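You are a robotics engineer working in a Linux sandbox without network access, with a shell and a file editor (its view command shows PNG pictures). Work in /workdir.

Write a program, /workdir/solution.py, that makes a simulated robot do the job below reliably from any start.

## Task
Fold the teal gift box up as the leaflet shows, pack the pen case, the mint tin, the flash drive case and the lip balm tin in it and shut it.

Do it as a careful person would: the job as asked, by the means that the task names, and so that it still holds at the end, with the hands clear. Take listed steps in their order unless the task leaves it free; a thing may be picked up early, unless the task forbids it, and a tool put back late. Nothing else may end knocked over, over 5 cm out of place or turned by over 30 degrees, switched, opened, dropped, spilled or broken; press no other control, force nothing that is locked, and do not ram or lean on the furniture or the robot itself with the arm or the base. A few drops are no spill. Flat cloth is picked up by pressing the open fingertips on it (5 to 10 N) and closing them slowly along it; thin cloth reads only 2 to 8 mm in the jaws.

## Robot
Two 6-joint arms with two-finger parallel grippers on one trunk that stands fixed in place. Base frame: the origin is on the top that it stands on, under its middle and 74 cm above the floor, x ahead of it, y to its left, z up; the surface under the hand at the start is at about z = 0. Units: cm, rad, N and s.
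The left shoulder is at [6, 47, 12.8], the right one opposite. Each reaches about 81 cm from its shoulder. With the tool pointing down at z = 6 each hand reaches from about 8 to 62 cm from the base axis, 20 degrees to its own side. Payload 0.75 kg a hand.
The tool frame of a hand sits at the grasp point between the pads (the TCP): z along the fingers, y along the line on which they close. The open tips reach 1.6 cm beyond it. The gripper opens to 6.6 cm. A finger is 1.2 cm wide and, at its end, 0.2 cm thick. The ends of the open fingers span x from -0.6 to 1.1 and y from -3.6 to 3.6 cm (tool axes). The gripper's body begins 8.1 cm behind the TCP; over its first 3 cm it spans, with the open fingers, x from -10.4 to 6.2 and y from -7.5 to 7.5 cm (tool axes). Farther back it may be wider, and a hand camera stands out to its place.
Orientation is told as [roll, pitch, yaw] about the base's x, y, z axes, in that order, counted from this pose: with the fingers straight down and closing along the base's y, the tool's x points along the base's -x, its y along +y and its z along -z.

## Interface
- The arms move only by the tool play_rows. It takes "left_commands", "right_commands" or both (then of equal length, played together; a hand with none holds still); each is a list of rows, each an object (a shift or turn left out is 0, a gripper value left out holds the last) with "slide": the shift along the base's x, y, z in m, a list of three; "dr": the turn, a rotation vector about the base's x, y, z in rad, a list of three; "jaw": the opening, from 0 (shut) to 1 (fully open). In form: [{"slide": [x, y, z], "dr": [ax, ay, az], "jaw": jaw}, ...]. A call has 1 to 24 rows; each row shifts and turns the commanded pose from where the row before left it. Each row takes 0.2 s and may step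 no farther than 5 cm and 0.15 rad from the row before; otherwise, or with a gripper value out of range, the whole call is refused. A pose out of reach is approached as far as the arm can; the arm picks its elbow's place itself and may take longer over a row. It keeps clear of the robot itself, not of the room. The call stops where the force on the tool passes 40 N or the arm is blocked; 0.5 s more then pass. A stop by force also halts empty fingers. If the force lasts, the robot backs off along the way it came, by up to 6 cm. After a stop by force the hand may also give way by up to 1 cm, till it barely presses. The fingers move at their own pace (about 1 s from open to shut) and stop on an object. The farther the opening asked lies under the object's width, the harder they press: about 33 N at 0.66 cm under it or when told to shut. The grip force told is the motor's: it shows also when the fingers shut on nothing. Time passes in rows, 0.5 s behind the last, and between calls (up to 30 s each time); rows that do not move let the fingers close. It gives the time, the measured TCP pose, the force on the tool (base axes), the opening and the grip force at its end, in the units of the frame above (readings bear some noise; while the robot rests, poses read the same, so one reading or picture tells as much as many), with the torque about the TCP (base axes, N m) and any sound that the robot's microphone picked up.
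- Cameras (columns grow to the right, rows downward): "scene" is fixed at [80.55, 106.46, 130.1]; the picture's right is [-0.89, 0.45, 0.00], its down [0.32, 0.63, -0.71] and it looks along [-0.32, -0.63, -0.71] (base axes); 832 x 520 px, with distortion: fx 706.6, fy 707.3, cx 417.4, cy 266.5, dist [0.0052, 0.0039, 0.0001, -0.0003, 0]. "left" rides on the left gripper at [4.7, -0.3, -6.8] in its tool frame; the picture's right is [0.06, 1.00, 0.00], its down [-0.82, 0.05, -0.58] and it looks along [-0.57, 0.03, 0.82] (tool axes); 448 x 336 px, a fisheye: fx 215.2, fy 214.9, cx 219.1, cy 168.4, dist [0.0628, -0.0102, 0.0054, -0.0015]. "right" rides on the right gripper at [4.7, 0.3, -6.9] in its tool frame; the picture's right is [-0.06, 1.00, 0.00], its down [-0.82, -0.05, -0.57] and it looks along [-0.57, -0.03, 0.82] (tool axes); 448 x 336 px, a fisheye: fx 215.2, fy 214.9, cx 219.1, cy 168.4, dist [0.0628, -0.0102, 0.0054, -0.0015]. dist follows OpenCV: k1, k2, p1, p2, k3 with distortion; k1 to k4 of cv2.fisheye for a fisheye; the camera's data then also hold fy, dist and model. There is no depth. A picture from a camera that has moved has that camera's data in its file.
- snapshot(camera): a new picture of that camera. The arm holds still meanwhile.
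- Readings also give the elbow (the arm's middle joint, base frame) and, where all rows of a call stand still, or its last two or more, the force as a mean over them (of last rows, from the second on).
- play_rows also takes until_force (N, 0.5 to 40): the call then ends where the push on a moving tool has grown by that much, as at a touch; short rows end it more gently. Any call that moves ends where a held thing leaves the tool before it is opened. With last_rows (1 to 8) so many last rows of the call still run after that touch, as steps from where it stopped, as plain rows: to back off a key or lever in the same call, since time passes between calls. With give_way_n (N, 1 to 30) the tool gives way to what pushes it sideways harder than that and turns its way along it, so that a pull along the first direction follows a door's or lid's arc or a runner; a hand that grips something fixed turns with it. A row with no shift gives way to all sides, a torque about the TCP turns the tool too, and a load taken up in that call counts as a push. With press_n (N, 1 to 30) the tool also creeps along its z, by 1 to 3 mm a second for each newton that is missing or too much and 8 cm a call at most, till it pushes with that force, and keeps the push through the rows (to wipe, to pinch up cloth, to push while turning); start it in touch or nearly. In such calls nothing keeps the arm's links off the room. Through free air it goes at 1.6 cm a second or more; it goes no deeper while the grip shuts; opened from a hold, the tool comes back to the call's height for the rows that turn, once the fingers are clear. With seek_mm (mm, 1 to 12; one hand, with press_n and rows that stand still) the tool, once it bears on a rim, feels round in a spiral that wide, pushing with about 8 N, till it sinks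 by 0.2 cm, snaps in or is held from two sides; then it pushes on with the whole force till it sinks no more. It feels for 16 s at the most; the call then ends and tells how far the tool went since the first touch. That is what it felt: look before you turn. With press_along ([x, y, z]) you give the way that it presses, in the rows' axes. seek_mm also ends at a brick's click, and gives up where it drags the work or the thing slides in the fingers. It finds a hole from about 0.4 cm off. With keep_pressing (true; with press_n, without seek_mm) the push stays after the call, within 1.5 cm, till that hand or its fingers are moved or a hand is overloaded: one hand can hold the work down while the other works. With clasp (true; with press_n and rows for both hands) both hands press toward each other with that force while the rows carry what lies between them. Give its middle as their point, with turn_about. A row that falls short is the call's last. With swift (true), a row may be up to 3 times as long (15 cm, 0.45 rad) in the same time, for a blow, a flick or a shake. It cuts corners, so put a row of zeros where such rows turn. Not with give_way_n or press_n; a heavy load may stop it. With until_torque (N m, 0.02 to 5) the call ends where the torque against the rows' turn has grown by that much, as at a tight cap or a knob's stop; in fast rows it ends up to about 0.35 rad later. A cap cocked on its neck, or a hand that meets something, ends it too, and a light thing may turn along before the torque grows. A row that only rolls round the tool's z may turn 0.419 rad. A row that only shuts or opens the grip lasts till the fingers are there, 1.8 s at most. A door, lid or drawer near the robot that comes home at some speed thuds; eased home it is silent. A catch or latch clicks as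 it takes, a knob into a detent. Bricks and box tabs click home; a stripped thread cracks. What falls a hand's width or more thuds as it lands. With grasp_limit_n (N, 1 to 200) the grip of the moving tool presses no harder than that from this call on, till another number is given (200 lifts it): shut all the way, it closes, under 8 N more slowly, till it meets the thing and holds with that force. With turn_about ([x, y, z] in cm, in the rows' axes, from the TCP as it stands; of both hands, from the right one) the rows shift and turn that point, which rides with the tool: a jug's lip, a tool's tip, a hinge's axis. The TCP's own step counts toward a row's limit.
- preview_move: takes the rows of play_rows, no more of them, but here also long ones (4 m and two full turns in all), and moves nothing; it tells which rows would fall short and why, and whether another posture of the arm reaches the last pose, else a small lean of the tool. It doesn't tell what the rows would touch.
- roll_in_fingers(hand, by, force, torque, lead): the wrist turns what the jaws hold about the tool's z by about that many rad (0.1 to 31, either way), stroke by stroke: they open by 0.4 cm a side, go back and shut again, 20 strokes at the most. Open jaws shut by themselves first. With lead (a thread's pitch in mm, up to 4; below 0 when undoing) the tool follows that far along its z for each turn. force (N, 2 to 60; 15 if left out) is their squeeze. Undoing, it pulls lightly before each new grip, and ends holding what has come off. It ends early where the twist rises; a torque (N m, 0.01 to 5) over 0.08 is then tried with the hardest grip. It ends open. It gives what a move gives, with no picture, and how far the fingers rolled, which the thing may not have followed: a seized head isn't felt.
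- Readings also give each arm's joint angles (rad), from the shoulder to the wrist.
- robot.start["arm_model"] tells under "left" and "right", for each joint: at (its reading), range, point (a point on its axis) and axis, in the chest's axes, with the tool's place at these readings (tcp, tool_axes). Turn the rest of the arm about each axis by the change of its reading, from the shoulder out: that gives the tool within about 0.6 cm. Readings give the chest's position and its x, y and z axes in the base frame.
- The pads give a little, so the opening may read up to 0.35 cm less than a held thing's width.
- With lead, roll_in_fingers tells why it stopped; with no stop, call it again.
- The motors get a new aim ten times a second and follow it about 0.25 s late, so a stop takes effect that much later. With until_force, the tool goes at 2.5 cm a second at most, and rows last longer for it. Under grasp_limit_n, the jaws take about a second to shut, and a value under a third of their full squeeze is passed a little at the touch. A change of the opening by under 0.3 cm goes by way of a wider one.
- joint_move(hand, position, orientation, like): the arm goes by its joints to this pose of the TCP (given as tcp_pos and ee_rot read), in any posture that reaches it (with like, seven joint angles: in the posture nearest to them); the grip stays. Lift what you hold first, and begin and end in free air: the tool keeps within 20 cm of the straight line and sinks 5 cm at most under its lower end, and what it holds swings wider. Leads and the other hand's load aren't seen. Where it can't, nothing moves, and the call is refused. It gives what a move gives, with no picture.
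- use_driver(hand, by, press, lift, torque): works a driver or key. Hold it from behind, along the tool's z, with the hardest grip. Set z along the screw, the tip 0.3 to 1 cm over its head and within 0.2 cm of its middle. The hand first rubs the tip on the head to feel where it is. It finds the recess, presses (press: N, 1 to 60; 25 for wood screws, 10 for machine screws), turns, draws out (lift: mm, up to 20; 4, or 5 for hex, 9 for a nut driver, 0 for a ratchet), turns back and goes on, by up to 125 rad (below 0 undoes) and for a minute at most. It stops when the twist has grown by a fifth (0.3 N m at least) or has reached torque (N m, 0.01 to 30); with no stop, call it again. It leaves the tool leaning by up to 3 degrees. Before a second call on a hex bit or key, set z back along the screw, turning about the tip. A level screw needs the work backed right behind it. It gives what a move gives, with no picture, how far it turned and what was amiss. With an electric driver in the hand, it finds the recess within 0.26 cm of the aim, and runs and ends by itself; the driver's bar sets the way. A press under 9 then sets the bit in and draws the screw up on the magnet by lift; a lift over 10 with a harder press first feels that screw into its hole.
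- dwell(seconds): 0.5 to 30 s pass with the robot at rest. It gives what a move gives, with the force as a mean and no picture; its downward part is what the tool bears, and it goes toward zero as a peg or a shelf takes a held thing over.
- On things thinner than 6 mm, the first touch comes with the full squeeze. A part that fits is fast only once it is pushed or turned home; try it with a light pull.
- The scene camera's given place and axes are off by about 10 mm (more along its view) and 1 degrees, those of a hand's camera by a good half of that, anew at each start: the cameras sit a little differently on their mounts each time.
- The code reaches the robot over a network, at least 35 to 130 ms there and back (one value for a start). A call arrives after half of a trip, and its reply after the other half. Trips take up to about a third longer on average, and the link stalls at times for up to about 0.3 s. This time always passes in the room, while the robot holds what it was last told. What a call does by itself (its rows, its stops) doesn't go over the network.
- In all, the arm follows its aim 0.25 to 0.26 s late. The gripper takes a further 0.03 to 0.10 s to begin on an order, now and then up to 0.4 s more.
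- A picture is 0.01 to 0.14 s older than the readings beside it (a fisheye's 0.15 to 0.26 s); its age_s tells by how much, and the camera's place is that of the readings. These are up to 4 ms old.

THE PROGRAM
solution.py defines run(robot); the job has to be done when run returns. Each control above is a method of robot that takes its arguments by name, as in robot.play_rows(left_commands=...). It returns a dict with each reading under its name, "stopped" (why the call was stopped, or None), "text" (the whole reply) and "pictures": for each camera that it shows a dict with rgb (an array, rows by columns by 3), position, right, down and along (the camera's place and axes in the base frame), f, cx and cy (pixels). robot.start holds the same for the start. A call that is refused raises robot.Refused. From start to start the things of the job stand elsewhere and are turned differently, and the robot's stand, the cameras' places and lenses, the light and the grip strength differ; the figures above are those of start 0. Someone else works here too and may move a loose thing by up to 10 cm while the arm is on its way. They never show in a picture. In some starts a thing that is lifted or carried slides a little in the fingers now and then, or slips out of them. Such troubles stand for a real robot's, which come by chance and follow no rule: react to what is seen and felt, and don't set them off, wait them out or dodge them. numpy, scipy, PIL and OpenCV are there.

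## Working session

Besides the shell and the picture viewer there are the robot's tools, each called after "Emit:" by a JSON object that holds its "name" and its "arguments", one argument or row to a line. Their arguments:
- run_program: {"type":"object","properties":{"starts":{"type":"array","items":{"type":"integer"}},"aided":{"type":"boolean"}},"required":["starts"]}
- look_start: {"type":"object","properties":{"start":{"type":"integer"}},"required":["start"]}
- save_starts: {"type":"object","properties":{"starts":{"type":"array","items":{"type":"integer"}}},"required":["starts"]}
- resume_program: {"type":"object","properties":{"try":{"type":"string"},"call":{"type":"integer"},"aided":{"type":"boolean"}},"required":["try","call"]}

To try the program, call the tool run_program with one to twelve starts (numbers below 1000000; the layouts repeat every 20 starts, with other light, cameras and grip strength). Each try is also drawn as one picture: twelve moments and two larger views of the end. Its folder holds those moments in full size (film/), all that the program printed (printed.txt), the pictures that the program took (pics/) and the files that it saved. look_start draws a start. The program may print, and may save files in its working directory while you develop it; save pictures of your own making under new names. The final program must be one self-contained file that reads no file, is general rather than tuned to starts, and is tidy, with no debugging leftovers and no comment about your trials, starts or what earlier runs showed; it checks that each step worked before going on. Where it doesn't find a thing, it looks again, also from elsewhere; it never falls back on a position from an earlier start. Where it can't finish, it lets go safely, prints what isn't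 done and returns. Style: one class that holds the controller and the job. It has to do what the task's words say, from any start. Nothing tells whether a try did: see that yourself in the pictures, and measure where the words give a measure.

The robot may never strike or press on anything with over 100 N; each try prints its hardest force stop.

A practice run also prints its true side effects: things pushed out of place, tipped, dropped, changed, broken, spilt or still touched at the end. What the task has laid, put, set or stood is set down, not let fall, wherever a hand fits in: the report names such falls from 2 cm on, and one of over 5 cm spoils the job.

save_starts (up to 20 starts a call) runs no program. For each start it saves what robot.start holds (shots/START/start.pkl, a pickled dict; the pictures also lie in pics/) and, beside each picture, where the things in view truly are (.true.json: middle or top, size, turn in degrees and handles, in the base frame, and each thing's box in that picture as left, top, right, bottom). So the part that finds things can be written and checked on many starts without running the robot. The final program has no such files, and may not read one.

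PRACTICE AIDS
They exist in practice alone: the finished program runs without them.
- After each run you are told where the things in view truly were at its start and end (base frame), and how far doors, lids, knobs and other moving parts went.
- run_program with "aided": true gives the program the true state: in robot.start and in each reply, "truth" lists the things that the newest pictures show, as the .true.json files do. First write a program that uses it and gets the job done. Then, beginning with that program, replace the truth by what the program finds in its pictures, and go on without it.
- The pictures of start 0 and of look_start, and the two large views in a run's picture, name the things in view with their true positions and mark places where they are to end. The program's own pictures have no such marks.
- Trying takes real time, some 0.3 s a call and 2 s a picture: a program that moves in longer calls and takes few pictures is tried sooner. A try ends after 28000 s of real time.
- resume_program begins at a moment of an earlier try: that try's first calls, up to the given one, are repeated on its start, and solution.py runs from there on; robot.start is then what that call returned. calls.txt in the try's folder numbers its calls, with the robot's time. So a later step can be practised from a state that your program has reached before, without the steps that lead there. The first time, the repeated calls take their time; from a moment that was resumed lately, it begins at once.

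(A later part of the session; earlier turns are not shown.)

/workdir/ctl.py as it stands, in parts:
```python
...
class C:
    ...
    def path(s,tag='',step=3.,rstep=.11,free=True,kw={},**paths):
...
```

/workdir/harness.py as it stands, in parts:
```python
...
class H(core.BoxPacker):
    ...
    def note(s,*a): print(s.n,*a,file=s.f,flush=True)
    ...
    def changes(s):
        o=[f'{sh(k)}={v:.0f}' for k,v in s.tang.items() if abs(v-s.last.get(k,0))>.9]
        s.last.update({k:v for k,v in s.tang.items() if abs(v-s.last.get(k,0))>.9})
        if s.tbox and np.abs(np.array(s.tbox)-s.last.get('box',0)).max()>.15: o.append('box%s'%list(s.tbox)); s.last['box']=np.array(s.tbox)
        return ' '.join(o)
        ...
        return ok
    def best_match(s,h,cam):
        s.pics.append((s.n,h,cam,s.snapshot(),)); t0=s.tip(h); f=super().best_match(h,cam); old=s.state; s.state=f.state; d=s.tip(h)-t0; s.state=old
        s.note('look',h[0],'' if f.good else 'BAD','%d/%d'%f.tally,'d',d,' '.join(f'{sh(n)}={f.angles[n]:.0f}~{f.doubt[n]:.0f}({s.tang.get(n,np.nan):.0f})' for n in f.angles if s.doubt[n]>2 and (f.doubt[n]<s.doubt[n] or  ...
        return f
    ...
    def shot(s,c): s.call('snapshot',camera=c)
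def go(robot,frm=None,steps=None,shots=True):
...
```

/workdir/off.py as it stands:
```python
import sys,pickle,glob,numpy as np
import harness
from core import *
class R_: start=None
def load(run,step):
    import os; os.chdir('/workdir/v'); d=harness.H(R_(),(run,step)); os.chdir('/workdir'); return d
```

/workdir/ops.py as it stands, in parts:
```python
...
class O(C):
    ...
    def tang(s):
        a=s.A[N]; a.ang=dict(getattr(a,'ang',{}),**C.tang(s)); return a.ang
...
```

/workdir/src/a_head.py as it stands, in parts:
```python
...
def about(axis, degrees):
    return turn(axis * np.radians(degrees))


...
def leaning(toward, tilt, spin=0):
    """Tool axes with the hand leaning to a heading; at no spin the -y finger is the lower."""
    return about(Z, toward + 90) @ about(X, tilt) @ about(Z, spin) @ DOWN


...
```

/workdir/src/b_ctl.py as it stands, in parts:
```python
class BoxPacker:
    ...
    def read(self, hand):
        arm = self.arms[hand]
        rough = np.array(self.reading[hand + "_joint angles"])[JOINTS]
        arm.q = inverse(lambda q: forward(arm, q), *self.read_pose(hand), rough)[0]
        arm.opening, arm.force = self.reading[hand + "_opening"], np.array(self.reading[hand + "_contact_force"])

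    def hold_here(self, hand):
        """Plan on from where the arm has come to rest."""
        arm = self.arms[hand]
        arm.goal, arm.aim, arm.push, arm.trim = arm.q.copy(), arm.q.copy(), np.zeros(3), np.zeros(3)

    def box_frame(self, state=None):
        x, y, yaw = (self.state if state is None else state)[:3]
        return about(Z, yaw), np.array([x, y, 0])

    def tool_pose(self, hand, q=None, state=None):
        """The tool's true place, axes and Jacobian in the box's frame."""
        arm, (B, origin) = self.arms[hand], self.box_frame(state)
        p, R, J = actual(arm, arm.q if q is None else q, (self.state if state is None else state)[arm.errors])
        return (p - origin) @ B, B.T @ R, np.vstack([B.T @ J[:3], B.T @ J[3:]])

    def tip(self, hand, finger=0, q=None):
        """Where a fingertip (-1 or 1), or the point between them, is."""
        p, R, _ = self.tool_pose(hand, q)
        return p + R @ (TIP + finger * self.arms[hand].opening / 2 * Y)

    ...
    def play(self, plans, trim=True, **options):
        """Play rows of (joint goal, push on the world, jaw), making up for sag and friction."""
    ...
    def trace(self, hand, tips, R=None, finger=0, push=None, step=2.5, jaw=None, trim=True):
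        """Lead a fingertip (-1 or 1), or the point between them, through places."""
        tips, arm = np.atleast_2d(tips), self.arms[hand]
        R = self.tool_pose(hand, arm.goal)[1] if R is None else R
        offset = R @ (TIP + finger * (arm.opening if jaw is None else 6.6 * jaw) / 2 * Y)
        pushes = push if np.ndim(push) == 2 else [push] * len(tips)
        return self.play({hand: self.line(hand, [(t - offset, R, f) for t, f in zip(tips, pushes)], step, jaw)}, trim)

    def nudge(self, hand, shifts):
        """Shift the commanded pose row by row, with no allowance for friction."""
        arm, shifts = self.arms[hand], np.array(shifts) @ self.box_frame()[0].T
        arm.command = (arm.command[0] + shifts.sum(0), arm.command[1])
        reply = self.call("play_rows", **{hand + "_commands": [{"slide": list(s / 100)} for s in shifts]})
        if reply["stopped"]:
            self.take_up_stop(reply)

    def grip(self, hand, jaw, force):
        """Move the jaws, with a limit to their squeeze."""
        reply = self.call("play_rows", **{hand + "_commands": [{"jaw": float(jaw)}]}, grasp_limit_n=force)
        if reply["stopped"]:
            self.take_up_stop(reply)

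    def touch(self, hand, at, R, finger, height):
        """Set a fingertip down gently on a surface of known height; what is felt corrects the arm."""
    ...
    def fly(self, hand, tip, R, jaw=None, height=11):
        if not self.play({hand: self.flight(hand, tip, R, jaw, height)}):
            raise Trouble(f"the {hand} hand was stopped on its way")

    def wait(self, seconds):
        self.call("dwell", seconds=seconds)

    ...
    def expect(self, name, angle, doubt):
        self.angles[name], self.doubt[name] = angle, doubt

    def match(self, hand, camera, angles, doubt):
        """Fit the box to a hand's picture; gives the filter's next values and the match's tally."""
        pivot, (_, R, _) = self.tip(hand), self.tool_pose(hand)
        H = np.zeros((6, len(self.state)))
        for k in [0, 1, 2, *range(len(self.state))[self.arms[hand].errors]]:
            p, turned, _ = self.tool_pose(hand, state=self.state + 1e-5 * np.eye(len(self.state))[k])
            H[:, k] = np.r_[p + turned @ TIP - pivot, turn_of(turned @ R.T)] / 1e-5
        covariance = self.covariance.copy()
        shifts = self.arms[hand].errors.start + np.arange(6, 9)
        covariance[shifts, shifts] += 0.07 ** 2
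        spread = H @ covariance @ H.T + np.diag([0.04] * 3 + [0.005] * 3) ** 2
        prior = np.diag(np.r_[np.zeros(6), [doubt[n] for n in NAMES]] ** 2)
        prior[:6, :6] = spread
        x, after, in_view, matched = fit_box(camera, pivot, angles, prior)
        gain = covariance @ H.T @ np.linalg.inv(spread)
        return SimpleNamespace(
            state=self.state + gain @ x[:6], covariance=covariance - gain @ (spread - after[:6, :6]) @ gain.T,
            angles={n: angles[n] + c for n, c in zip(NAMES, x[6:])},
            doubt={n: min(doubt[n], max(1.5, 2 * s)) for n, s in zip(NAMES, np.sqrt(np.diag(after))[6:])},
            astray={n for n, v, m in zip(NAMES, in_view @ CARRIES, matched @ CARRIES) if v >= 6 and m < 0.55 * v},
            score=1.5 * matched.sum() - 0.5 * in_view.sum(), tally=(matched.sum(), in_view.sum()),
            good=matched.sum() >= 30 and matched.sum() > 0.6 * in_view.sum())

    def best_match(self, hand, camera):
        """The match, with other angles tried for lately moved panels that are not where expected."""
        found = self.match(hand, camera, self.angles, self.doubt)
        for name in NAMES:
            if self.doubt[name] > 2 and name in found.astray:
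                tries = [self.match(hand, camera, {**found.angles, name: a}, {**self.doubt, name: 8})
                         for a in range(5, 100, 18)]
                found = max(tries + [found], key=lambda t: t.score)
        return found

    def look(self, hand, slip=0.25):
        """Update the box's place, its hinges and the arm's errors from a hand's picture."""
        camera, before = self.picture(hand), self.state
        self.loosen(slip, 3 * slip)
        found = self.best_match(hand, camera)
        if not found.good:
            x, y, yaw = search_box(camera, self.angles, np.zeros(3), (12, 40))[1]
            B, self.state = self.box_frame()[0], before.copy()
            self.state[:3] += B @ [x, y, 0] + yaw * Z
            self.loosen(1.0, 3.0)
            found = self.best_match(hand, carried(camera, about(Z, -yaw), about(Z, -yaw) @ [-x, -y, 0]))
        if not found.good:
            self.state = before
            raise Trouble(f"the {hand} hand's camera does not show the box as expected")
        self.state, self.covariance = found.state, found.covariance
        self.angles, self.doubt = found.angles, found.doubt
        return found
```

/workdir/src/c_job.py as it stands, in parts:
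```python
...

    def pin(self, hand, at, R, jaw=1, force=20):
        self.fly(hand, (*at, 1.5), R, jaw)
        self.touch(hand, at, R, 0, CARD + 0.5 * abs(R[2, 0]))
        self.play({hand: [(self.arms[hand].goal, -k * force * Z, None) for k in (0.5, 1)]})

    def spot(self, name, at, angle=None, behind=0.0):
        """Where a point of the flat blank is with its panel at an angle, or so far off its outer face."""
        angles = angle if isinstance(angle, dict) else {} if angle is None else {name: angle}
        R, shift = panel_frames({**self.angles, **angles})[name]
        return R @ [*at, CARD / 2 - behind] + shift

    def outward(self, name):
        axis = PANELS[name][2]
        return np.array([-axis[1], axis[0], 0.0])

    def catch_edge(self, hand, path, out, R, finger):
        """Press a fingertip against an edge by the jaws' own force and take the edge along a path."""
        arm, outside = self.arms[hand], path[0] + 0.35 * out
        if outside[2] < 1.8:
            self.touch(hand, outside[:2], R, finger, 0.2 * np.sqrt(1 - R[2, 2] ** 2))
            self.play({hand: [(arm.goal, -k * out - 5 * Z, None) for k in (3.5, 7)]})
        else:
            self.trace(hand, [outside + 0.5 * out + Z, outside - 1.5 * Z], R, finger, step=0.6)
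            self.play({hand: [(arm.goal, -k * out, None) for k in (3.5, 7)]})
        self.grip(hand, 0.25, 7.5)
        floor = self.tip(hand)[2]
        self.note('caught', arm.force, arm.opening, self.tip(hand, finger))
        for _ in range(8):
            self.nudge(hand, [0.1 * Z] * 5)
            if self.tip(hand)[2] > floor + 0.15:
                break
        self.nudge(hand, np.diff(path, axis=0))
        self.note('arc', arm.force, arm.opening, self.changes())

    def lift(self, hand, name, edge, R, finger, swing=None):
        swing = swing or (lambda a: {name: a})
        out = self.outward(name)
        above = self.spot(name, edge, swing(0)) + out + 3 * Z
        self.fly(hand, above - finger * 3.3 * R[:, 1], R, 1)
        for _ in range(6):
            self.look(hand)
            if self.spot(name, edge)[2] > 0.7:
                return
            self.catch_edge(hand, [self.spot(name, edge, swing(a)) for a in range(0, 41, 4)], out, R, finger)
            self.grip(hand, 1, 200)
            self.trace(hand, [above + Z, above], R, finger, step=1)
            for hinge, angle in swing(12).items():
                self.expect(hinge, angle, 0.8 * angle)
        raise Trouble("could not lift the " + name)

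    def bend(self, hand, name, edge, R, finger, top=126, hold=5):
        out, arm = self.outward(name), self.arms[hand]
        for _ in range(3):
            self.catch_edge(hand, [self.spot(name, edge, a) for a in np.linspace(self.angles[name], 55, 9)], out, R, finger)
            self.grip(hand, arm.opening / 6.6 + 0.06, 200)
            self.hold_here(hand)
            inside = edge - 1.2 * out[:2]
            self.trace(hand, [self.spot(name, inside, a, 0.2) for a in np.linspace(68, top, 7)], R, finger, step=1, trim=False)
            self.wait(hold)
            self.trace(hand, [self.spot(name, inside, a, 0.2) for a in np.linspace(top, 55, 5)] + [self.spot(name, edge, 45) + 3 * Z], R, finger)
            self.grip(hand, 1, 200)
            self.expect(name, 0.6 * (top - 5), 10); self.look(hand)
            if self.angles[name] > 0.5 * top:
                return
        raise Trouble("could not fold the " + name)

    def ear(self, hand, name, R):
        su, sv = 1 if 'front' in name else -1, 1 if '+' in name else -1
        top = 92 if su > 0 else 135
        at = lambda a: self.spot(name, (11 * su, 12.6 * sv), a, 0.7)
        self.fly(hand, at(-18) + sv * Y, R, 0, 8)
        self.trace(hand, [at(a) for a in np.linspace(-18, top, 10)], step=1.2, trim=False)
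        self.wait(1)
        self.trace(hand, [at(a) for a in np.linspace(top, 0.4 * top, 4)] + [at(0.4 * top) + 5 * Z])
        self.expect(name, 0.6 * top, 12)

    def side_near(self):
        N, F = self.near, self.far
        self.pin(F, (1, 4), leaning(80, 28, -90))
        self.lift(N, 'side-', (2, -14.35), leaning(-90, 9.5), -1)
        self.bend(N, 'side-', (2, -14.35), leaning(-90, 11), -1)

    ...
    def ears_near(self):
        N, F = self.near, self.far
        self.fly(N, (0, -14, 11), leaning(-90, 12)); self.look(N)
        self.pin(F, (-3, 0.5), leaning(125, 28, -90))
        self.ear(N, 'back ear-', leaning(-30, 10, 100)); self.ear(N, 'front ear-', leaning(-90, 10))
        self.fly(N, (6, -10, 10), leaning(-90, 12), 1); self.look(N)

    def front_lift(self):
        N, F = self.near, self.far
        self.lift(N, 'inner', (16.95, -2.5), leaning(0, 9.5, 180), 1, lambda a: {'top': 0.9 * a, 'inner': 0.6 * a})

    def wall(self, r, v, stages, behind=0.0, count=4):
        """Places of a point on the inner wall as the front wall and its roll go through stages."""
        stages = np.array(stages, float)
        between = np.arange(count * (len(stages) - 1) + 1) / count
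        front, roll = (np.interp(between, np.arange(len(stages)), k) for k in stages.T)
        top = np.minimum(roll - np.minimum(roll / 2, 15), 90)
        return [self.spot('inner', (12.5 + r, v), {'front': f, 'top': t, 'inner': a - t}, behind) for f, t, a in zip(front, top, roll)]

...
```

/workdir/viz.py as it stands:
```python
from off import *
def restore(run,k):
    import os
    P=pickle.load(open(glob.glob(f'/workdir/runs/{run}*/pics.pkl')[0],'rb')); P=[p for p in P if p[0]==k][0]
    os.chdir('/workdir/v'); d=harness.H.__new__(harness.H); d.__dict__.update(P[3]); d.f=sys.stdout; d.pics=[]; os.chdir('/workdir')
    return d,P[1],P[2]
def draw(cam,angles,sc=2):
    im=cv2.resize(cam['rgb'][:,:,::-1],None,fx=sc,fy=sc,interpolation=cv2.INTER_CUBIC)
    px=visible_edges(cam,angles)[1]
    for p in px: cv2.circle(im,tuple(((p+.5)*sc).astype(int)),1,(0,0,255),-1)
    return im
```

```bash
cd /workdir; S=side_near W=150 ./L 2 | grep -v -E "touch (left|right)|pin|look . +[0-9/]+ d \[[^]]*\] *$"
```

```text
## runs/036_start1
15 ===== side_near 18.6
20 side_near l e[-0.  0. -0.] F[ 0 -7 20] 
28 lift r e[0. 0. 0.] F[ -3 -12  15] 
29 caught [ -4.6 -11.5   8.8] 5.84 [  1.92 -14.14   0.04]
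32 arc [ 1.1  1.3 -4.7] 2.6 s-=2 box[29.9, -16.7, 0.2, 89.0, 0]
36 look r  113/125 d [ 0.14 -0.19  0.05] s-=3~3(2) 
41 lift r e[0. 0. 0.] F[ -2 -12  14] 
42 caught [ -4.7 -13.    8.8] 5.91 [  1.93 -14.22   0.03]
46 arc [-0.8 -7.3 -1. ] 3.85 s-=54
48 lift  s-=24
50 look r  105/122 d [ 0.09 -0.03  0.02] s-=25~2(24) 
52 bend r e[-0.1  0.7  0.1] F[-4 -4  2] 
53 caught [-4.7 -5.6  1.5] 1.83 [  2.11 -11.22   1.23]
56 arc [-0.4 -5.2 -9.1] 1.82 s-=81
58 bend r e[-0.1 -0.4 -0.1] F[-5 -6  3] s-=118
59 wait s-=120
60 bend  s-=69
63 look r  110/125 d [-0.06 -0.01 -0.01] s-=70~2(69) ['fe-']
63 ===== side_far 107.2
64 side_far  box[29.8, -16.2, 0.2, 90.0, 0]
70 side_far r e[-0. -0. -0.] F[ 6  8 25] 
75 touch  box[29.8, -16.2, 0.2, 89.0, 0]
78 lift l e[-0.1 -0.4  0.1] F[ 3  2 -2] box[29.8, -16.3, 0.2, 90.0, 0]
79 caught [ 0.3  6.9 -1.9] 6.04 [-0.22 14.13  0.19]
82 arc [-2.5  7.6 -1.5] 2.96 s+=1 box[29.7, -16.5, 0.2, 90.0, 0]
86 look l  116/122 d [0.06 0.24 0.08] s+=2~3(1) 
92 lift l e[-0.3 -0.4  0.1] F[ 4 -1 -1] 
93 caught [-0.1  8.  -1.3] 6.33 [-0.32 14.23  0.14]
96 arc [-0.9  1.7 -1.1] 3.94 s+=19
98 lift  s+=14
100 look l  105/111 d [0.11 0.05 0.05] s+=16~2(14) 
107 bend l e[-0.5 -0.7  0.1] F[ 1 -1 -1] 
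108 caught [ 3.4 -3.6  0.9] 1.95 [-0.33 11.62  0.8 ]
111 arc [-6.  10.7 -1.2] 1.66 s+=39
113 bend l e[-0.1  0.2  0. ] F[-7 13 -2] 
118 look l  73/84 d [ 0.04  0.01 -0.01] s+=73~10(39) 
118 ===== ears_far 206.1
119 ear  s+=32 be+=-3
120 ear  s+=28 be+=-2
124 ear l e[-0.1  0.1 -0.2] F[  9 -14   0] fe+=-2
126 ===== ears_near 227.3
127 ears_near  box[29.5, -16.8, 0.2, 90.0, 0]
129 look r  114/118 d [0.24 0.19 0.01] s+=84~5(29) be+=3~8(-1) 
129 TROUBLE the left hand cannot reach its place
## runs/036_start6
15 ===== side_near 18.2
21 side_near l e[-0.   0.1 -0. ] F[  4 -15  20] 
28 lift r e[-0.  0.  0.] F[ -7 -16  16] 
29 caught [ -4.4 -11.2   6.5] 6.04 [  2.03 -14.15   0.02]
33 arc [-1.4 -1.1 -4.7] 2.19 box[19.8, -16.7, 0.2, 89.0, 0]
37 look r  91/106 d [ 0.15 -0.24  0.06] s-=1~2(1) 
42 lift r e[-0.  0. -0.] F[ -4 -15  15] 
43 caught [ -4.9 -14.4  12.8] 6.24 [  1.85 -14.26   0.03]
46 arc [-0.2 -6.8 -2.2] 4.26 s-=58 box[19.7, -16.5, 0.2, 89.0, 0]
48 lift  s-=23
50 look r  89/103 d [ 0.15 -0.07  0.03] s-=24~2(23) 
52 bend r e[-0.   0.6  0.1] F[-1 -2 -4] 
53 caught [ 0.4 -4.5 -0.4] 1.83 [  2.18 -11.26   1.33]
56 arc [-0.8 -5.1 -8. ] 1.78 s-=86
58 bend r e[-0.  -0.4 -0.1] F[-3 -6  4] s-=119
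59 wait s-=122
60 bend  s-=70
63 look r  100/112 d [ 0.05 -0.01 -0.03] s-=71~2(70) ['fe-']
63 ===== side_far 103.2
64 side_far  box[19.6, -16.0, 0.2, 90.0, 0]
71 side_far r e[ 0. -0. -0.] F[ 4  5 19] 
79 lift l e[-0.2 -0.5  0.2] F[0 4 0] 
80 caught [ 0.4  8.9 -1.1] 6.13 [ 0.   14.22  0.32]
84 arc [-0.7  3.8 -1.7] 3.13 s+=14
88 look l  99/110 d [0.12 0.07 0.02] s+=16~2(14) 
92 bend l e[-0.3 -0.5  0.1] F[ 1 -4 -2] 
93 caught [-0.5  9.7  0.3] 5.2 [-0.46 13.79  0.3 ]
96 arc [-1.5  7.2 -1.2] 1.71 s+=34 box[19.6, -16.2, 0.2, 89.0, 0]
103 look l  71/117 d [-0.02 -0.01 -0.01] s+=73~10(34) 
103 ===== ears_far 175.5
104 ear  s+=32 be+=-2
105 ear  s+=29
109 ear l e[0.5 0.1 0.8] F[  5 -10   3] fe+=85 s+=82 box[19.7, -16.2, 0.2, 88.0, 0]
111 ear  fe+=35 s+=44
111 ===== ears_near 195.8
112 ears_near  box[19.5, -16.5, 0.2, 88.0, 0]
114 look r  86/87 d [0.44 0.4  0.02] s+=71~10(44) fe+=55~12(35) be+=81~12(-1) 
121 ears_near l e[ 0.   0.1 -0. ] F[  3 -16  19] 
124 ear  s-=73 be-=146 box[19.5, -16.3, 0.2, 88.0, 0]
125 wait s-=72
126 ear  s-=66 be-=80
129 ear  fe-=86 s-=82
131 ear  fe-=45 s-=70
134 look r  152/158 d [ 0.17 -0.19 -0.02] s+=44~3(44) fe+=43~11(35) be+=81~12(-1) fe-=46~2(45) 
134 ===== front_lift 248.1
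135 lift  be+=-1
137 look r  78/80 d [-0.04 -0.01  0.06] be+=81~12(-1) 
144 caught [10.1 -0.5  8.1] 5.56 [16.85 -2.37  0.03]
148 arc [11.8  0.7  1.8] 4.85 inner=15 top=40 front=4 box[18.8, -16.3, 0.1, 86.0, 0]
150 lift  inner=-0 top=17 front=0
152 look r  76/78 d [ 0.67  0.54 -0.  ] top=13~7(17) be+=81~12(-1) 
152 ===== front_up 277.5
158 caught [ 9.4 -1.3  5. ] 5.31 [16.09 -2.29  0.04]
161 arc [11.9  5.1 -1.6] 3.27 inner=12 top=49 front=16 box[18.5, -16.3, 0.2, 85.0, 0]
163 front_up  fe+=37 inner=6 top=39 front=24 s-=67
164 front_up r e[ 0.4  0.1 -0.2] F[ 8  4 -2] fe+=61 inner=8 top=41 front=49 s+=39 fe-=62 s-=56
165 front_up r e[0.5 0.2 0.4] F[7 4 3] fe+=93 top=43 front=75 fe-=89
166 front_up r e[0.4 0.2 0.8] F[5 2 8] fe+=112 inner=10 top=49 front=87 s+=41 fe-=108 s-=62
167 wait fe+=114 front=88 fe-=109
169 front_up  fe+=64 inner=2 top=25 front=47 fe-=64
173 look r BAD 73/131 d [ 0.31  0.02 -0.  ] front=54~2(47) top=19~4(25) inner=7~4(2) fe+=43~11(64) be+=81~12(-1) ['s-', 'inner', 'fe-', 'top']
173 look r  57/80 d [-0.02  0.96 -0.  ] front=46~5(47) top=94~8(25) fe+=43~11(64) be+=81~12(-1) ['w-', 'fe-', 'back', 's-', 'lid']
173 ===== front_roll 310.0
177 front_roll  fe+=76 top=30 front=68 fe-=77 s-=60
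179 front_roll r e[1.  0.1 0.7] F[ 8 -1 19] fe+=81 top=29 front=73 fe-=80
181 go r e[0.6 0.1 0.1] F[5 1 4] fe+=91 inner=1 top=22 front=84 fe-=88
181 (85, 118) 4.14 1.4
183 go r e[0.6 0.1 0.2] F[5 3 6] fe+=93 front=86 fe-=90
183 (86, 135) 3.47 2.1
185 go r e[0.6 0.2 0.3] F[6 2 5] top=21 front=86
185 (87, 150) 2.73 2.6
187 go r e[0.7 0.1 0.3] F[ 4 -4  5] inner=-0 top=19
187 (88, 165) 1.82 2.9
189 go r e[0.9 0.1 0.4] F[ 4 -4  5] fe+=91 inner=-2 top=15
189 (90, 180) 0.77 3.0
192 wait fe+=88 inner=-4 top=11 fe-=88
192 0.18
195 wait fe+=74 inner=-1 top=18 front=70 fe-=79
196 ===== end 333.1
```

```bash
cd /workdir; python - <<'E'
s=open('src/b_ctl.py').read()
b=s.index("    def grip(")
s=s[:b]+'''    def seat(self, hand, push):
        """Rest on what is touched so that the fingertip stays down, lightly, under a sideways push."""
        arm, J = self.arms[hand], self.tool_pose(hand)[2]
        yields = J[:3] @ (J[:3] / STIFFNESS).T
        down = -np.clip(6 - yields[2] @ push / yields[2, 2], -6, 10) * Z
        arm.drift = np.sign(np.linalg.solve(J, np.r_[-Z, 0, 0, 0]))
        arm.aim = arm.q + J[:3].T @ down / 100 / STIFFNESS
        self.play({hand: [(arm.q, down, None)]})

'''+s[b:]
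open('src/b_ctl.py','w').write(s)
s=open('src/c_job.py').read()
a=s.index("    def catch_edge("); b=s.index("    def lift(")
s=s[:a]+'''    def catch_edge(self, hand, path, out, R, finger):
        """Press a fingertip against an edge by the jaws' own force and take the edge along a path."""
        arm, outside = self.arms[hand], path[0] + 0.35 * out
        flat = outside[2] < 0.5
        if outside[2] < 1.8:
            self.touch(hand, outside[:2], R, finger, 0.2 * np.sqrt(1 - R[2, 2] ** 2))
            self.seat(hand, -10 * out)
        else:
            self.trace(hand, [outside + 0.5 * out + Z, outside - 1.5 * Z], R, finger, step=0.6)
        self.grip(hand, 0 if flat else 0.4, 7.5)
        floor = self.tip(hand, finger)[2]
        o = [f'{arm.opening:.1f}']
        for _ in range(12):
            inward = np.clip((14 * flat - arm.force @ self.box_frame()[0] @ out) / 60, 0, 0.12)
            self.nudge(hand, [0.11 * Z - inward * out] * 5)
            o.append(f"{arm.opening:.1f}/{arm.force @ self.box_frame()[0] @ out:.0f}N/z{self.tip(hand, finger)[2]:.2f}")
            risen = self.tip(hand, finger)[2] - floor
            if risen > (0.9 if flat else 0.1) or arm.opening < 0.5:
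                break
        self.note('rise', *o, self.changes())
        self.nudge(hand, np.diff([p for p in path if p[2] > path[0][2] + risen], axis=0))
        self.note('arc', arm.force, arm.opening, self.changes())

'''+s[b:]
s=s.replace("top=126, hold=5","top=131, hold=15").replace("top = 92 if su > 0 else 135","top = 135").replace("0.6 * (top - 5), 10","0.57 * top, 10")
s=s.replace("        self.pin(F, (1, 4), leaning(80, 28, -90))","        self.pin(F, (1, 4), leaning(80, 28, -90))").replace("force=20):","force=24):")
s=s.replace("leaning(125, 28, -90))","leaning(125, 31, -90))")
open('src/c_job.py','w').write(s)
E
cat > solution.py <<'E'
import sys; sys.path.insert(0,'/workdir')
import harness
from core import *
def exp(s):
    N,F,v=s.near,s.far,-1.5
    s.fly(N, (0, -14, 11), leaning(-90, 12)); s.look(N)
    s.pin(F, (-2, 0.5), leaning(120, 31, -90))
    s.front_lift()
    R = leaning(0, 11, 180)
    s.catch_edge(N, s.wall(4.45, v, [(0, s.angles['top'] + s.angles['inner']), (0, 60)], 0, 9), X, R, 1)
    s.grip(N, s.arms[N].opening / 6.6 + 0.06, 200); s.hold_here(N)
    for T in range(70,181,12):
        p=np.array([11.85,v,.15])+about(-Y,T-5)@[3.9,0,-0.2]
        s.trace(N,p,R,1,push=-4*X*np.sin(np.radians(T))-5*Z,step=.6,trim=False); s.note(T,s.tip(N,1),s.arms[N].force,{k:round(s.tang[k]) for k in('front','top','inner')})
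    s.shot(N); s.trace(N,[(10,v,3),(14,v,6)],R,1); s.wait(1)
harness.H.exp=exp
def run(robot): harness.go(robot,steps=['find_blank','side_near','side_far','exp'],shots=False)
E
cat > t10.py <<'E'
from viz import *
ims=[]
for run,k in (('036_start6',103),('036_start1',118)):
    d,h,cam=restore(run,k); ims.append(draw(cam,d.angles,1.4))
    for a in (20,34,50,73):
        f=d.match(h,cam,{**d.angles,'side+':a},d.doubt); print(a,f.tally,f.score,f.angles['side+'],f.doubt['side+'],f.astray)
cv2.imwrite('v/m.png',np.hstack(ims))
E
python t10.py
```

```text
20 (np.int64(120), np.int64(125)) 117.5 35.447359770141674 1.609527828111756 set()
34 (np.int64(119), np.int64(124)) 116.5 35.56945769140157 1.6112895336428577 set()
50 (np.int64(120), np.int64(125)) 117.5 35.88385814054753 1.6046870479667334 set()
73 (np.int64(71), np.int64(117)) 48.0 73.0 10 set()
20 (np.int64(127), np.int64(131)) 125.0 39.269622986770685 1.5643557875867222 set()
34 (np.int64(127), np.int64(132)) 124.5 39.49530782600275 1.5595178184334724 set()
50 (np.int64(127), np.int64(131)) 125.0 39.615362800208985 1.560346085307431 set()
73 (np.int64(73), np.int64(87)) 66.0 73.0 10 set()
```

View /workdir/v/m.png

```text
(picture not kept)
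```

```bash
cd /workdir; python - <<'E'
s=open('src/b_ctl.py').read()
s=s.replace('''    def best_match(self, hand, camera):
        """The match, with other angles tried for lately moved panels that are not where expected."""''','''    def best_match(self, hand, camera, check):
        """The match, with other angles tried for panels to check or not seen where expected."""''')
s=s.replace("if self.doubt[name] > 2 and name in found.astray:","if name in check or self.doubt[name] > 2 and name in found.astray:")
s=s.replace("for a in range(5, 100, 18)]","for a in range(5, 100, 22)]")
s=s.replace("def look(self, hand, slip=0.25):","def look(self, hand, *check, slip=0.25):")
s=s.replace("self.best_match(hand, camera)\n","self.best_match(hand, camera, check)\n").replace("@ [-x, -y, 0]))\n","@ [-x, -y, 0]), check)\n")
open('src/b_ctl.py','w').write(s)
s=open('harness.py').read()
s=s.replace("def best_match(s,h,cam):","def best_match(s,h,cam,check):").replace("super().best_match(h,cam)","super().best_match(h,cam,check)")
open('harness.py','w').write(s)
s=open('src/c_job.py').read()
s=s.replace("self.expect(name, 0.57 * top, 10); self.look(hand)","self.expect(name, 0.57 * top, 10); self.look(hand, name)")
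open('src/c_job.py','w').write(s)
E
grep -n "best_match\|look(hand" src/*.py; cat solution.py | head -8
```

```text
src/b_ctl.py:278:    def best_match(self, hand, camera, check):
src/b_ctl.py:292:        found = self.best_match(hand, camera, check)
src/b_ctl.py:298:            found = self.best_match(hand, carried(camera, about(Z, -yaw), about(Z, -yaw) @ [-x, -y, 0]), check)
src/c_job.py:61:            self.look(hand)
src/c_job.py:82:            self.expect(name, 0.57 * top, 10); self.look(hand, name)
import sys; sys.path.insert(0,'/workdir')
import harness
from core import *
def exp(s):
    N,F,v=s.near,s.far,-1.5
    s.fly(N, (0, -14, 11), leaning(-90, 12)); s.look(N)
    s.pin(F, (-2, 0.5), leaning(120, 31, -90))
    s.front_lift()
```

Emit:
{"name": "run_program", "arguments": {
  "starts": [1,6],
  "aided": true
}}

```text
start 1: the program ran to its end; ended at 297 s after 165 calls; force stops 0; side effects: gift box is still touched; picture: runs/037_start1/film.png
truly, at the start (base frame, cm): teal gift box middle [30.0, -17.0, 0.2], turned 90.0 degrees; pen case middle [13.5, 29.6, 1.4], turned 51.0 degrees; teal gift box inside top [29.8, -17.0, 0.3], turned 90.0 degrees; mint tin middle [16.6, 21.5, 1.3], turned 51.0 degrees; flash drive case middle [22.0, 28.3, 1.4], turned 51.0 degrees; lip balm tin middle [25.3, 20.1, 1.4], turned 51.0 degrees; teal gift box right side middle [30.0, -5.0, 0.2], turned to 0.0 degrees (shut 90.0, open 0.0); teal gift box right front ear middle [39.7, -5.0, 0.2], turned to -0.0 degrees (shut 90.0, open 0.0); teal gift box front wall middle [39.5, -17.0, 0.2], turned to -0.0 degrees (shut 90.0, open 0.0); teal gift box wall top middle [42.2, -17.0, 0.2], turned to -0.0 degrees (shut 90.0, open 0.0); teal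 gift box right back ear middle [20.5, -5.0, 0.2], turned to 0.0 degrees (shut 90.0, open 0.0); teal gift box inner wall middle [44.8, -17.0, 0.2], turned to 0.0 degrees (shut 90.0, open 0.0); teal gift box back wall middle [20.4, -17.0, 0.2], turned to -0.0 degrees (shut 90.0, open 0.0); gift tray middle [19.7, 24.6, 0.6], turned 51.0 degrees; teal gift box left side middle [30.0, -29.0, 0.2], turned to 0.0 degrees (shut 90.0, open 0.0); teal gift box left front ear middle [39.7, -29.0, 0.2], turned to -0.0 degrees (shut 90.0, open 0.0)
truly, at the end (base frame, cm): teal gift box middle [29.8, -16.7, 0.2], turned 89.0 degrees; pen case middle [13.5, 29.6, 1.4], turned 51.0 degrees; teal gift box inside top [29.7, -16.7, 0.3], turned 89.0 degrees; mint tin middle [16.6, 21.5, 1.3], turned 51.0 degrees; flash drive case middle [22.0, 28.3, 1.4], turned 51.0 degrees; lip balm tin middle [25.3, 20.1, 1.4], turned 51.0 degrees; teal gift box right side middle [30.0, -4.7, 0.2], turned to 0.0 degrees (shut 90.0, open 0.0); teal gift box left side middle [29.7, -27.0, 2.4], turned to 75.0 degrees (shut 90.0, open 0.0); teal gift box right front ear middle [39.7, -4.8, 0.2], turned to 0.0 degrees (shut 90.0, open 0.0); teal gift box front wall middle [39.4, -16.8, 0.2], turned to 0.0 degrees (shut 90.0, open 0.0); teal gift box left front ear middle [39.5, -27.1, 2.4], turned to 0.0 degrees (shut 90.0, open 0.0); teal gift box left back ear middle [20.3, -26.9, 2.4], turned to 0.0 degrees (shut 90.0, open 0.0); teal gift box right back ear middle [20.5, -4.6, 0.2], turned to 0.1 degrees (shut 90.0, open 0.0); teal gift box back wall middle [20.3, -16.6, 0.2], turned to 0.1 degrees (shut 90.0, open 0.0); teal gift box wall top middle [42.0, -16.8, 0.2], turned to -0.0 degrees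 (shut 90.0, open 0.0); teal gift box inner wall middle [44.7, -16.9, 0.2], turned to -0.0 degrees (shut 90.0, open 0.0)
truly, parts that move: teal gift box right side turns from 90 (shut) to 0 (open) degrees: 0 at the start, 0 to 10.9 on the way, 0 at the end; teal gift box right front ear turns from 90 (shut) to 0 (open) degrees: -0 at the start, -0 to -0 on the way, 0 at the end; teal gift box front wall turns from 90 (shut) to 0 (open) degrees: -0 at the start, -0 to -0 on the way, 0 at the end; teal gift box wall top turns from 90 (shut) to 0 (open) degrees: -0 at the start, -0 to -0 on the way, -0 at the end; teal gift box right back ear turns from 90 (shut) to 0 (open) degrees: 0 at the start, 0 to 0.1 on the way, 0.1 at the end; teal gift box inner wall turns from 90 (shut) to 0 (open) degrees: 0 at the start, 0 to 0 on the way, -0 at the end; teal gift box back wall turns from 90 (shut) to 0 (open) degrees: -0 at the start, -0 to 0.1 on the way, 0.1 at the end; teal gift box left side turns from 90 (shut) to 0 (open) degrees: 0 at the start, 0 to 127.3 on the way, 75 at the end

start 6: the program ran to its end; ended at 256 s after 136 calls; force stops 0; side effects: gift box is still touched; picture: runs/037_start6/film.png
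truly, at the start (base frame, cm): teal gift box middle [20.0, -17.0, 0.2], turned 90.0 degrees; pen case middle [23.3, 23.2, 1.4], turned -73.0 degrees; teal gift box inside top [19.8, -17.0, 0.3], turned 90.0 degrees; mint tin middle [14.9, 25.2, 1.3], turned -73.0 degrees; flash drive case middle [17.4, 16.9, 1.4], turned -73.0 degrees; lip balm tin middle [8.8, 18.8, 1.4], turned -73.0 degrees; teal gift box right front ear middle [29.7, -5.0, 0.2], turned to -0.0 degrees (shut 90.0, open 0.0); teal gift box inner wall middle [34.8, -17.0, 0.2], turned to 0.0 degrees (shut 90.0, open 0.0); teal gift box wall top middle [32.2, -17.0, 0.2], turned to -0.0 degrees (shut 90.0, open 0.0); teal gift box front wall middle [29.5, -17.0, 0.2], turned to -0.0 degrees (shut 90.0, open 0.0); teal gift box right side middle [20.0, -5.0, 0.2], turned to 0.0 degrees (shut 90.0, open 0.0); gift tray middle [15.7, 20.9, 0.6], turned -73.0 degrees; teal gift box right back ear middle [10.5, -5.0, 0.2], turned to 0.0 degrees (shut 90.0, open 0.0); teal gift box left front ear middle [29.7, -29.0, 0.2], turned to -0.0 degrees (shut 90.0, open 0.0); teal gift box back wall middle [10.4, -17.0, 0.2], turned to -0.0 degrees (shut 90.0, open 0.0); teal gift box left side middle [20.0, -29.0, 0.2], turned to 0.0 degrees (shut 90.0, open 0.0)
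truly, at the end (base frame, cm): teal gift box middle [18.6, -16.3, 0.1], turned 87.0 degrees; pen case middle [23.3, 23.2, 1.4], turned -73.0 degrees; teal gift box inside top [18.4, -16.3, 0.3], turned 87.0 degrees; mint tin middle [14.9, 25.2, 1.3], turned -73.0 degrees; flash drive case middle [17.4, 16.9, 1.4], turned -73.0 degrees; lip balm tin middle [8.8, 18.8, 1.4], turned -73.0 degrees; teal gift box inner wall middle [33.4, -17.1, 0.3], turned to -0.7 degrees (shut 90.0, open 0.0); teal gift box wall top middle [30.8, -17.0, 0.2], turned to -0.3 degrees (shut 90.0, open 0.0); teal gift box back wall middle [9.1, -15.9, 0.2], turned to 0.1 degrees (shut 90.0, open 0.0); teal gift box right side middle [19.1, -6.0, 2.4], turned to 73.5 degrees (shut 90.0, open 0.0); teal gift box front wall middle [28.1, -16.8, 0.2], turned to 1.1 degrees (shut 90.0, open 0.0); teal gift box left front ear middle [27.8, -27.0, 2.4], turned to 0.1 degrees (shut 90.0, open 0.0); teal gift box right back ear middle [9.7, -5.6, 2.4], turned to 0.1 degrees (shut 90.0, open 0.0); teal gift box left side middle [18.1, -26.5, 2.4], turned to 76.1 degrees (shut 90.0, open 0.0); teal gift box left back ear middle [8.6, -26.1, 2.4], turned to 0.1 degrees (shut 90.0, open 0.0); teal gift box right front ear middle [28.8, -6.5, 2.4], turned to 0.1 degrees (shut 90.0, open 0.0)
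truly, parts that move: teal gift box right front ear turns from 90 (shut) to 0 (open) degrees: -0 at the start, -0 to 0.1 on the way, 0.1 at the end; teal gift box inner wall turns from 90 (shut) to 0 (open) degrees: 0 at the start, -0.7 to 5.1 on the way, -0.7 at the end; teal gift box wall top turns from 90 (shut) to 0 (open) degrees: -0 at the start, -0.3 to 5.6 on the way, -0.3 at the end; teal gift box front wall turns from 90 (shut) to 0 (open) degrees: -0 at the start, -0 to 2.2 on the way, 1.1 at the end; teal gift box right side turns from 90 (shut) to 0 (open) degrees: 0 at the start, 0 to 124.6 on the way, 73.5 at the end; teal gift box right back ear turns from 90 (shut) to 0 (open) degrees: 0 at the start, 0 to 0.1 on the way, 0.1 at the end; teal gift box left front ear turns from 90 (shut) to 0 (open) degrees: -0 at the start, -0 to 0.1 on the way, 0.1 at the end; teal gift box back wall turns from 90 (shut) to 0 (open) degrees: -0 at the start, -0 to 0.1 on the way, 0.1 at the end
```

```bash
cd /workdir; S=side_near W=170 ./L 2 | grep -v -E "touch (left|right)|pin|look . +[0-9/]+ d \[[^]]*\] *$| go | lift . e"
```

```text
## runs/037_start1
15 ===== side_near 19.2
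20 side_near l e[-0.   0.1 -0. ] F[  4 -12  24] 
34 rise 3.9 3.6/12N/z0.07 3.6/13N/z0.26 3.6/12N/z0.52 3.6/11N/z0.90 3.6/13N/z1.46 s-=17 box[29.9, -16.6, 0.2, 89.0, 0]
35 arc [ 0.5 -0.2 -3.5] 2.25 s-=11
39 look r  108/123 d [ 0.21 -0.25  0.03] s-=12~2(11) 
44 catch_edge r e[-0. -0. -0.] F[-1 -1 14] 
47 rise 3.7 3.3/9N/z0.08 2.8/9N/z0.30 s-=14
48 arc [-1.  -5.1 -3. ] 2.74 s-=55
50 bend  s-=124
51 wait s-=127
52 bend  s-=75
55 look r  146/199 d [ 0.04 -0.28 -0.02] s-=98~2(75) ['s-', 'fe-']
55 ===== side_far 99.5
56 side_far  box[29.8, -16.1, 0.2, 90.0, 0]
63 side_far r e[ 0. -0. -0.] F[ 7  8 22] 
70 catch_edge l e[0. 0. 0.] F[ 2 -4 12] 
76 rise 4.5 4.4/22N/z0.04 4.0/15N/z0.09 3.8/17N/z0.14 3.6/19N/z0.69 2.3/-3N/z1.46 box[29.7, -16.4, 0.2, 90.0, 0]
77 arc [-5.4 10.  -1.4] 0.0 
81 look l  122/123 d [0.05 0.24 0.08] s+=0~2(0) 
94 rise 4.8 4.9/23N/z0.05 4.8/22N/z0.05 4.7/17N/z0.25 4.6/18N/z0.51 4.3/17N/z0.77 2.5/-2N/z1.75 
95 arc [-5.2 10.7 -0.8] 0.01 
99 look l  123/124 d [-0.08  0.1   0.08] s+=-0~2(0) 
103 catch_edge l e[-0.  0. -0.] F[ 2 -5 14] 
109 rise 4.8 4.6/16N/z0.01 4.3/18N/z0.08 4.2/13N/z0.10 3.9/21N/z0.74 3.9/17N/z0.95 s+=11 box[29.8, -16.6, 0.2, 90.0, 0]
110 arc [-4.8  9.3 -0.3] 0.47 s+=0
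114 look l  120/122 d [-0.06  0.06  0.08] s+=-0~2(0) 
120 catch_edge l e[-0. -0.  0.] F[ 4 -6 15] 
127 rise 4.8 4.2/20N/z0.04 3.9/20N/z0.08 3.8/16N/z0.09 3.5/17N/z0.58 3.3/13N/z0.63 0.0/-2N/z1.92 
128 arc [-4.8 11.2 -2.6] 0.01 
132 look l  121/125 d [-0.03  0.06  0.06] s+=-1~2(0) 
137 catch_edge l e[0. 0. 0.] F[ 2 -3 14] 
143 rise 4.6 4.6/25N/z0.03 4.5/20N/z0.03 4.5/22N/z0.34 4.5/20N/z0.68 3.1/7N/z1.43 box[29.8, -16.7, 0.2, 89.0, 0]
144 arc [-5.7 11.9 -1.6] 0.04 
148 look l  121/123 d [-0.07  0.03  0.07] s+=-1~2(0) 
154 catch_edge l e[0. 0. 0.] F[ 2 -4 15] 
162 rise 4.4 4.4/25N/z0.03 4.3/23N/z0.03 4.3/17N/z0.22 4.0/20N/z0.52 4.0/18N/z0.82 3.9/13N/z0.89 1.7/4N/z2.00 
163 arc [-3.5  8.1 -2.6] 0.02 
165 TROUBLE could not lift the side+
## runs/037_start6
15 ===== side_near 19.0
21 side_near l e[-0.   0.1 -0. ] F[  6 -14  22] 
33 rise 4.4 4.0/12N/z0.07 3.8/12N/z0.26 3.8/11N/z0.76 3.8/14N/z1.21 s-=14 box[19.7, -16.5, 0.2, 89.0, 0]
34 arc [-0.7  0.1 -5.3] 2.09 s-=4
38 look r  91/101 d [ 0.42 -0.33  0.07] s-=5~2(4) 
47 rise 5.5 4.4/11N/z0.11 4.1/11N/z0.35 4.1/12N/z0.73 4.1/11N/z1.29 s-=20
48 arc [  0.1 -10.9   0.1] 4.11 s-=48
50 lift  s-=19
52 look r  87/101 d [ 0.13 -0.01  0.03] s-=21~2(19) 
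56 rise 3.9 2.9/10N/z0.32 2.7/3N/z0.78 s-=33
57 arc [ 0.3 -5.9 -5.1] 2.68 s-=58
59 bend  s-=125
60 wait s-=129
61 bend  s-=76
64 look r  134/173 d [ 0.1  -0.33  0.01] s-=99~2(76) ['fe-', 's-']
64 ===== side_far 116.1
65 side_far  box[19.5, -15.9, 0.2, 90.0, 0]
72 side_far r e[ 0. -0. -0.] F[ 5  8 20] 
76 touch  box[19.5, -15.8, 0.2, 89.0, 0]
86 rise 4.3 4.0/11N/z0.05 3.8/18N/z0.23 3.8/20N/z0.59 3.7/17N/z0.74 3.7/16N/z1.07 s+=13
87 arc [-2.1  6.9 -1.5] 1.78 s+=6 box[19.5, -16.0, 0.1, 89.0, 0]
91 look l  106/113 d [-0.01  0.14  0.06] s+=8~2(6) 
100 rise 4.2 3.8/16N/z0.05 3.5/15N/z0.09 2.9/14N/z0.16 s+=8
101 arc [-2.5 11.7 -2.5] 2.7 s+=66
103 bend l e[0.1 0.2 0.3] F[-2 12  2] s+=122
104 wait s+=125
105 bend  s+=74
108 look l  135/208 d [ 0.04  0.41 -0.  ] s+=83~3(74) ['fe+', 's+', 's-']
108 ===== exp 203.8
109 exp  box[19.3, -16.4, 0.2, 89.0, 0]
111 look r  148/200 d [ 0.36 -0.69 -0.01] s+=83~3(74) ['fe-', 's-']
118 exp l e[ 0.   0.1 -0. ] F[  2 -17  24] 
121 look r  46/73 d [0.14 0.46 0.14] s+=83~3(74) ['fe-', 's-']
125 catch_edge r e[ 0. -0. -0.] F[-4 -5 13] 
131 rise 4.0 4.1/16N/z0.02 4.0/17N/z0.03 4.1/14N/z0.26 4.1/12N/z0.70 4.0/12N/z1.29 inner=5 top=6 front=2 box[18.6, -16.4, 0.1, 87.0, 0]
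132 arc [ 5.8  5.5 -1.3] 2.34 inner=-1 top=-0 front=1
136 look r BAD 31/67 d [ 0.56  0.29 -0.02] top=9~9(-0) s+=83~3(74) ['fe-', 'base', 's-']
136 look r BAD 41/84 d [-0.49 -4.88  0.02] s+=83~3(74) ['base', 'front', 'top', 'inner']
136 TROUBLE the right hand's camera does not show the box as expected
```

```bash
cd /workdir; python - <<'E'
s=open('src/b_ctl.py').read()
s=s.replace("found = max(tries + [found], key=lambda t: t.score)","found = max(tries + [found], key=lambda t: (name not in t.astray, t.score))")
s=s.replace("score=1.5 * matched.sum() - 0.5 * in_view.sum()","score=2 * matched.sum() - in_view.sum()")
open('src/b_ctl.py','w').write(s)
E
cat > solution.py <<'E'
import sys; sys.path.insert(0,'/workdir')
import harness
from core import *
def trial(s,h,name,edge,R,finger,mode):
    A=s.arms[h]; out=s.outward(name); above=s.spot(name,edge)+out+3*Z
    ang=lambda:round(s.tang[name] if name!='inner' else s.tang['front']+s.tang['top']+s.tang['inner'],1)
    s.fly(h,above-finger*3.3*R[:,1],R,1); s.look(h)
    s.touch(h,(s.spot(name,edge)+.35*out)[:2],R,finger,0.03); s.seat(h,-10*out); s.grip(h,0,7.5)
    o=[]; rec=lambda t:o.append(f"{t} z{s.tip(h,finger)[2]:.2f} F{A.force@s.box_frame()[0]@out:.0f}/{A.force[2]:.0f} o{A.opening:.1f} a{ang()}")
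    rec('G')
    if mode=='press':
        for _ in range(5):
            s.nudge(h,[-0.15*Z]*2)
            if A.force[2]>23: break
        rec('P')
    for _ in range(12):
        s.nudge(h,[(0.2 if A.force[2]>8 else 0.07)*Z-0.03*out]*3)
        if s.tip(h,finger)[2]>(0.55 if mode=='hold' else 0.15): break
    rec('R')
    if mode=='hold':
        s.wait(10); rec('W'); s.nudge(h,[0.06*Z-0.03*out]*5); rec('R'); s.wait(10); rec('W')
    else:
        s.nudge(h,np.diff([s.spot(name,edge,a) for a in range(2,41,2)],axis=0)); rec('A')
    s.grip(h,1,200); s.trace(h,[above+Z,above],R,finger,step=1); rec('E')
    s.note('EXP',name,mode,' | '.join(o))
    s.expect(name if name!='inner' else 'top',ang(),3)
def exp(s):
    N,F=s.near,s.far; mode='hold' if s.tbox[0]>25 else 'press'
    s.pin(F,(1,4),leaning(80,28,-90)); trial(s,N,'side-',(2,-14.35),leaning(-90,9.5),-1,mode)
    s.fly(F,(0,14,11),leaning(90,15,180)); s.pin(N,(0,-4),leaning(-90,12,-90)); trial(s,F,'side+',(0,14.35),leaning(90,9.5,180),1,mode)
    s.fly(N,(0,-14,11),leaning(-90,12)); s.look(N); s.pin(F,(-2,.5),leaning(120,31,-90)); trial(s,N,'inner',(16.95,-1.5),leaning(0,9.5,180),1,mode)
harness.H.exp=exp
def run(robot): harness.go(robot,steps=['find_blank','exp'],shots=False)
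E
```

```text
(no output)
```

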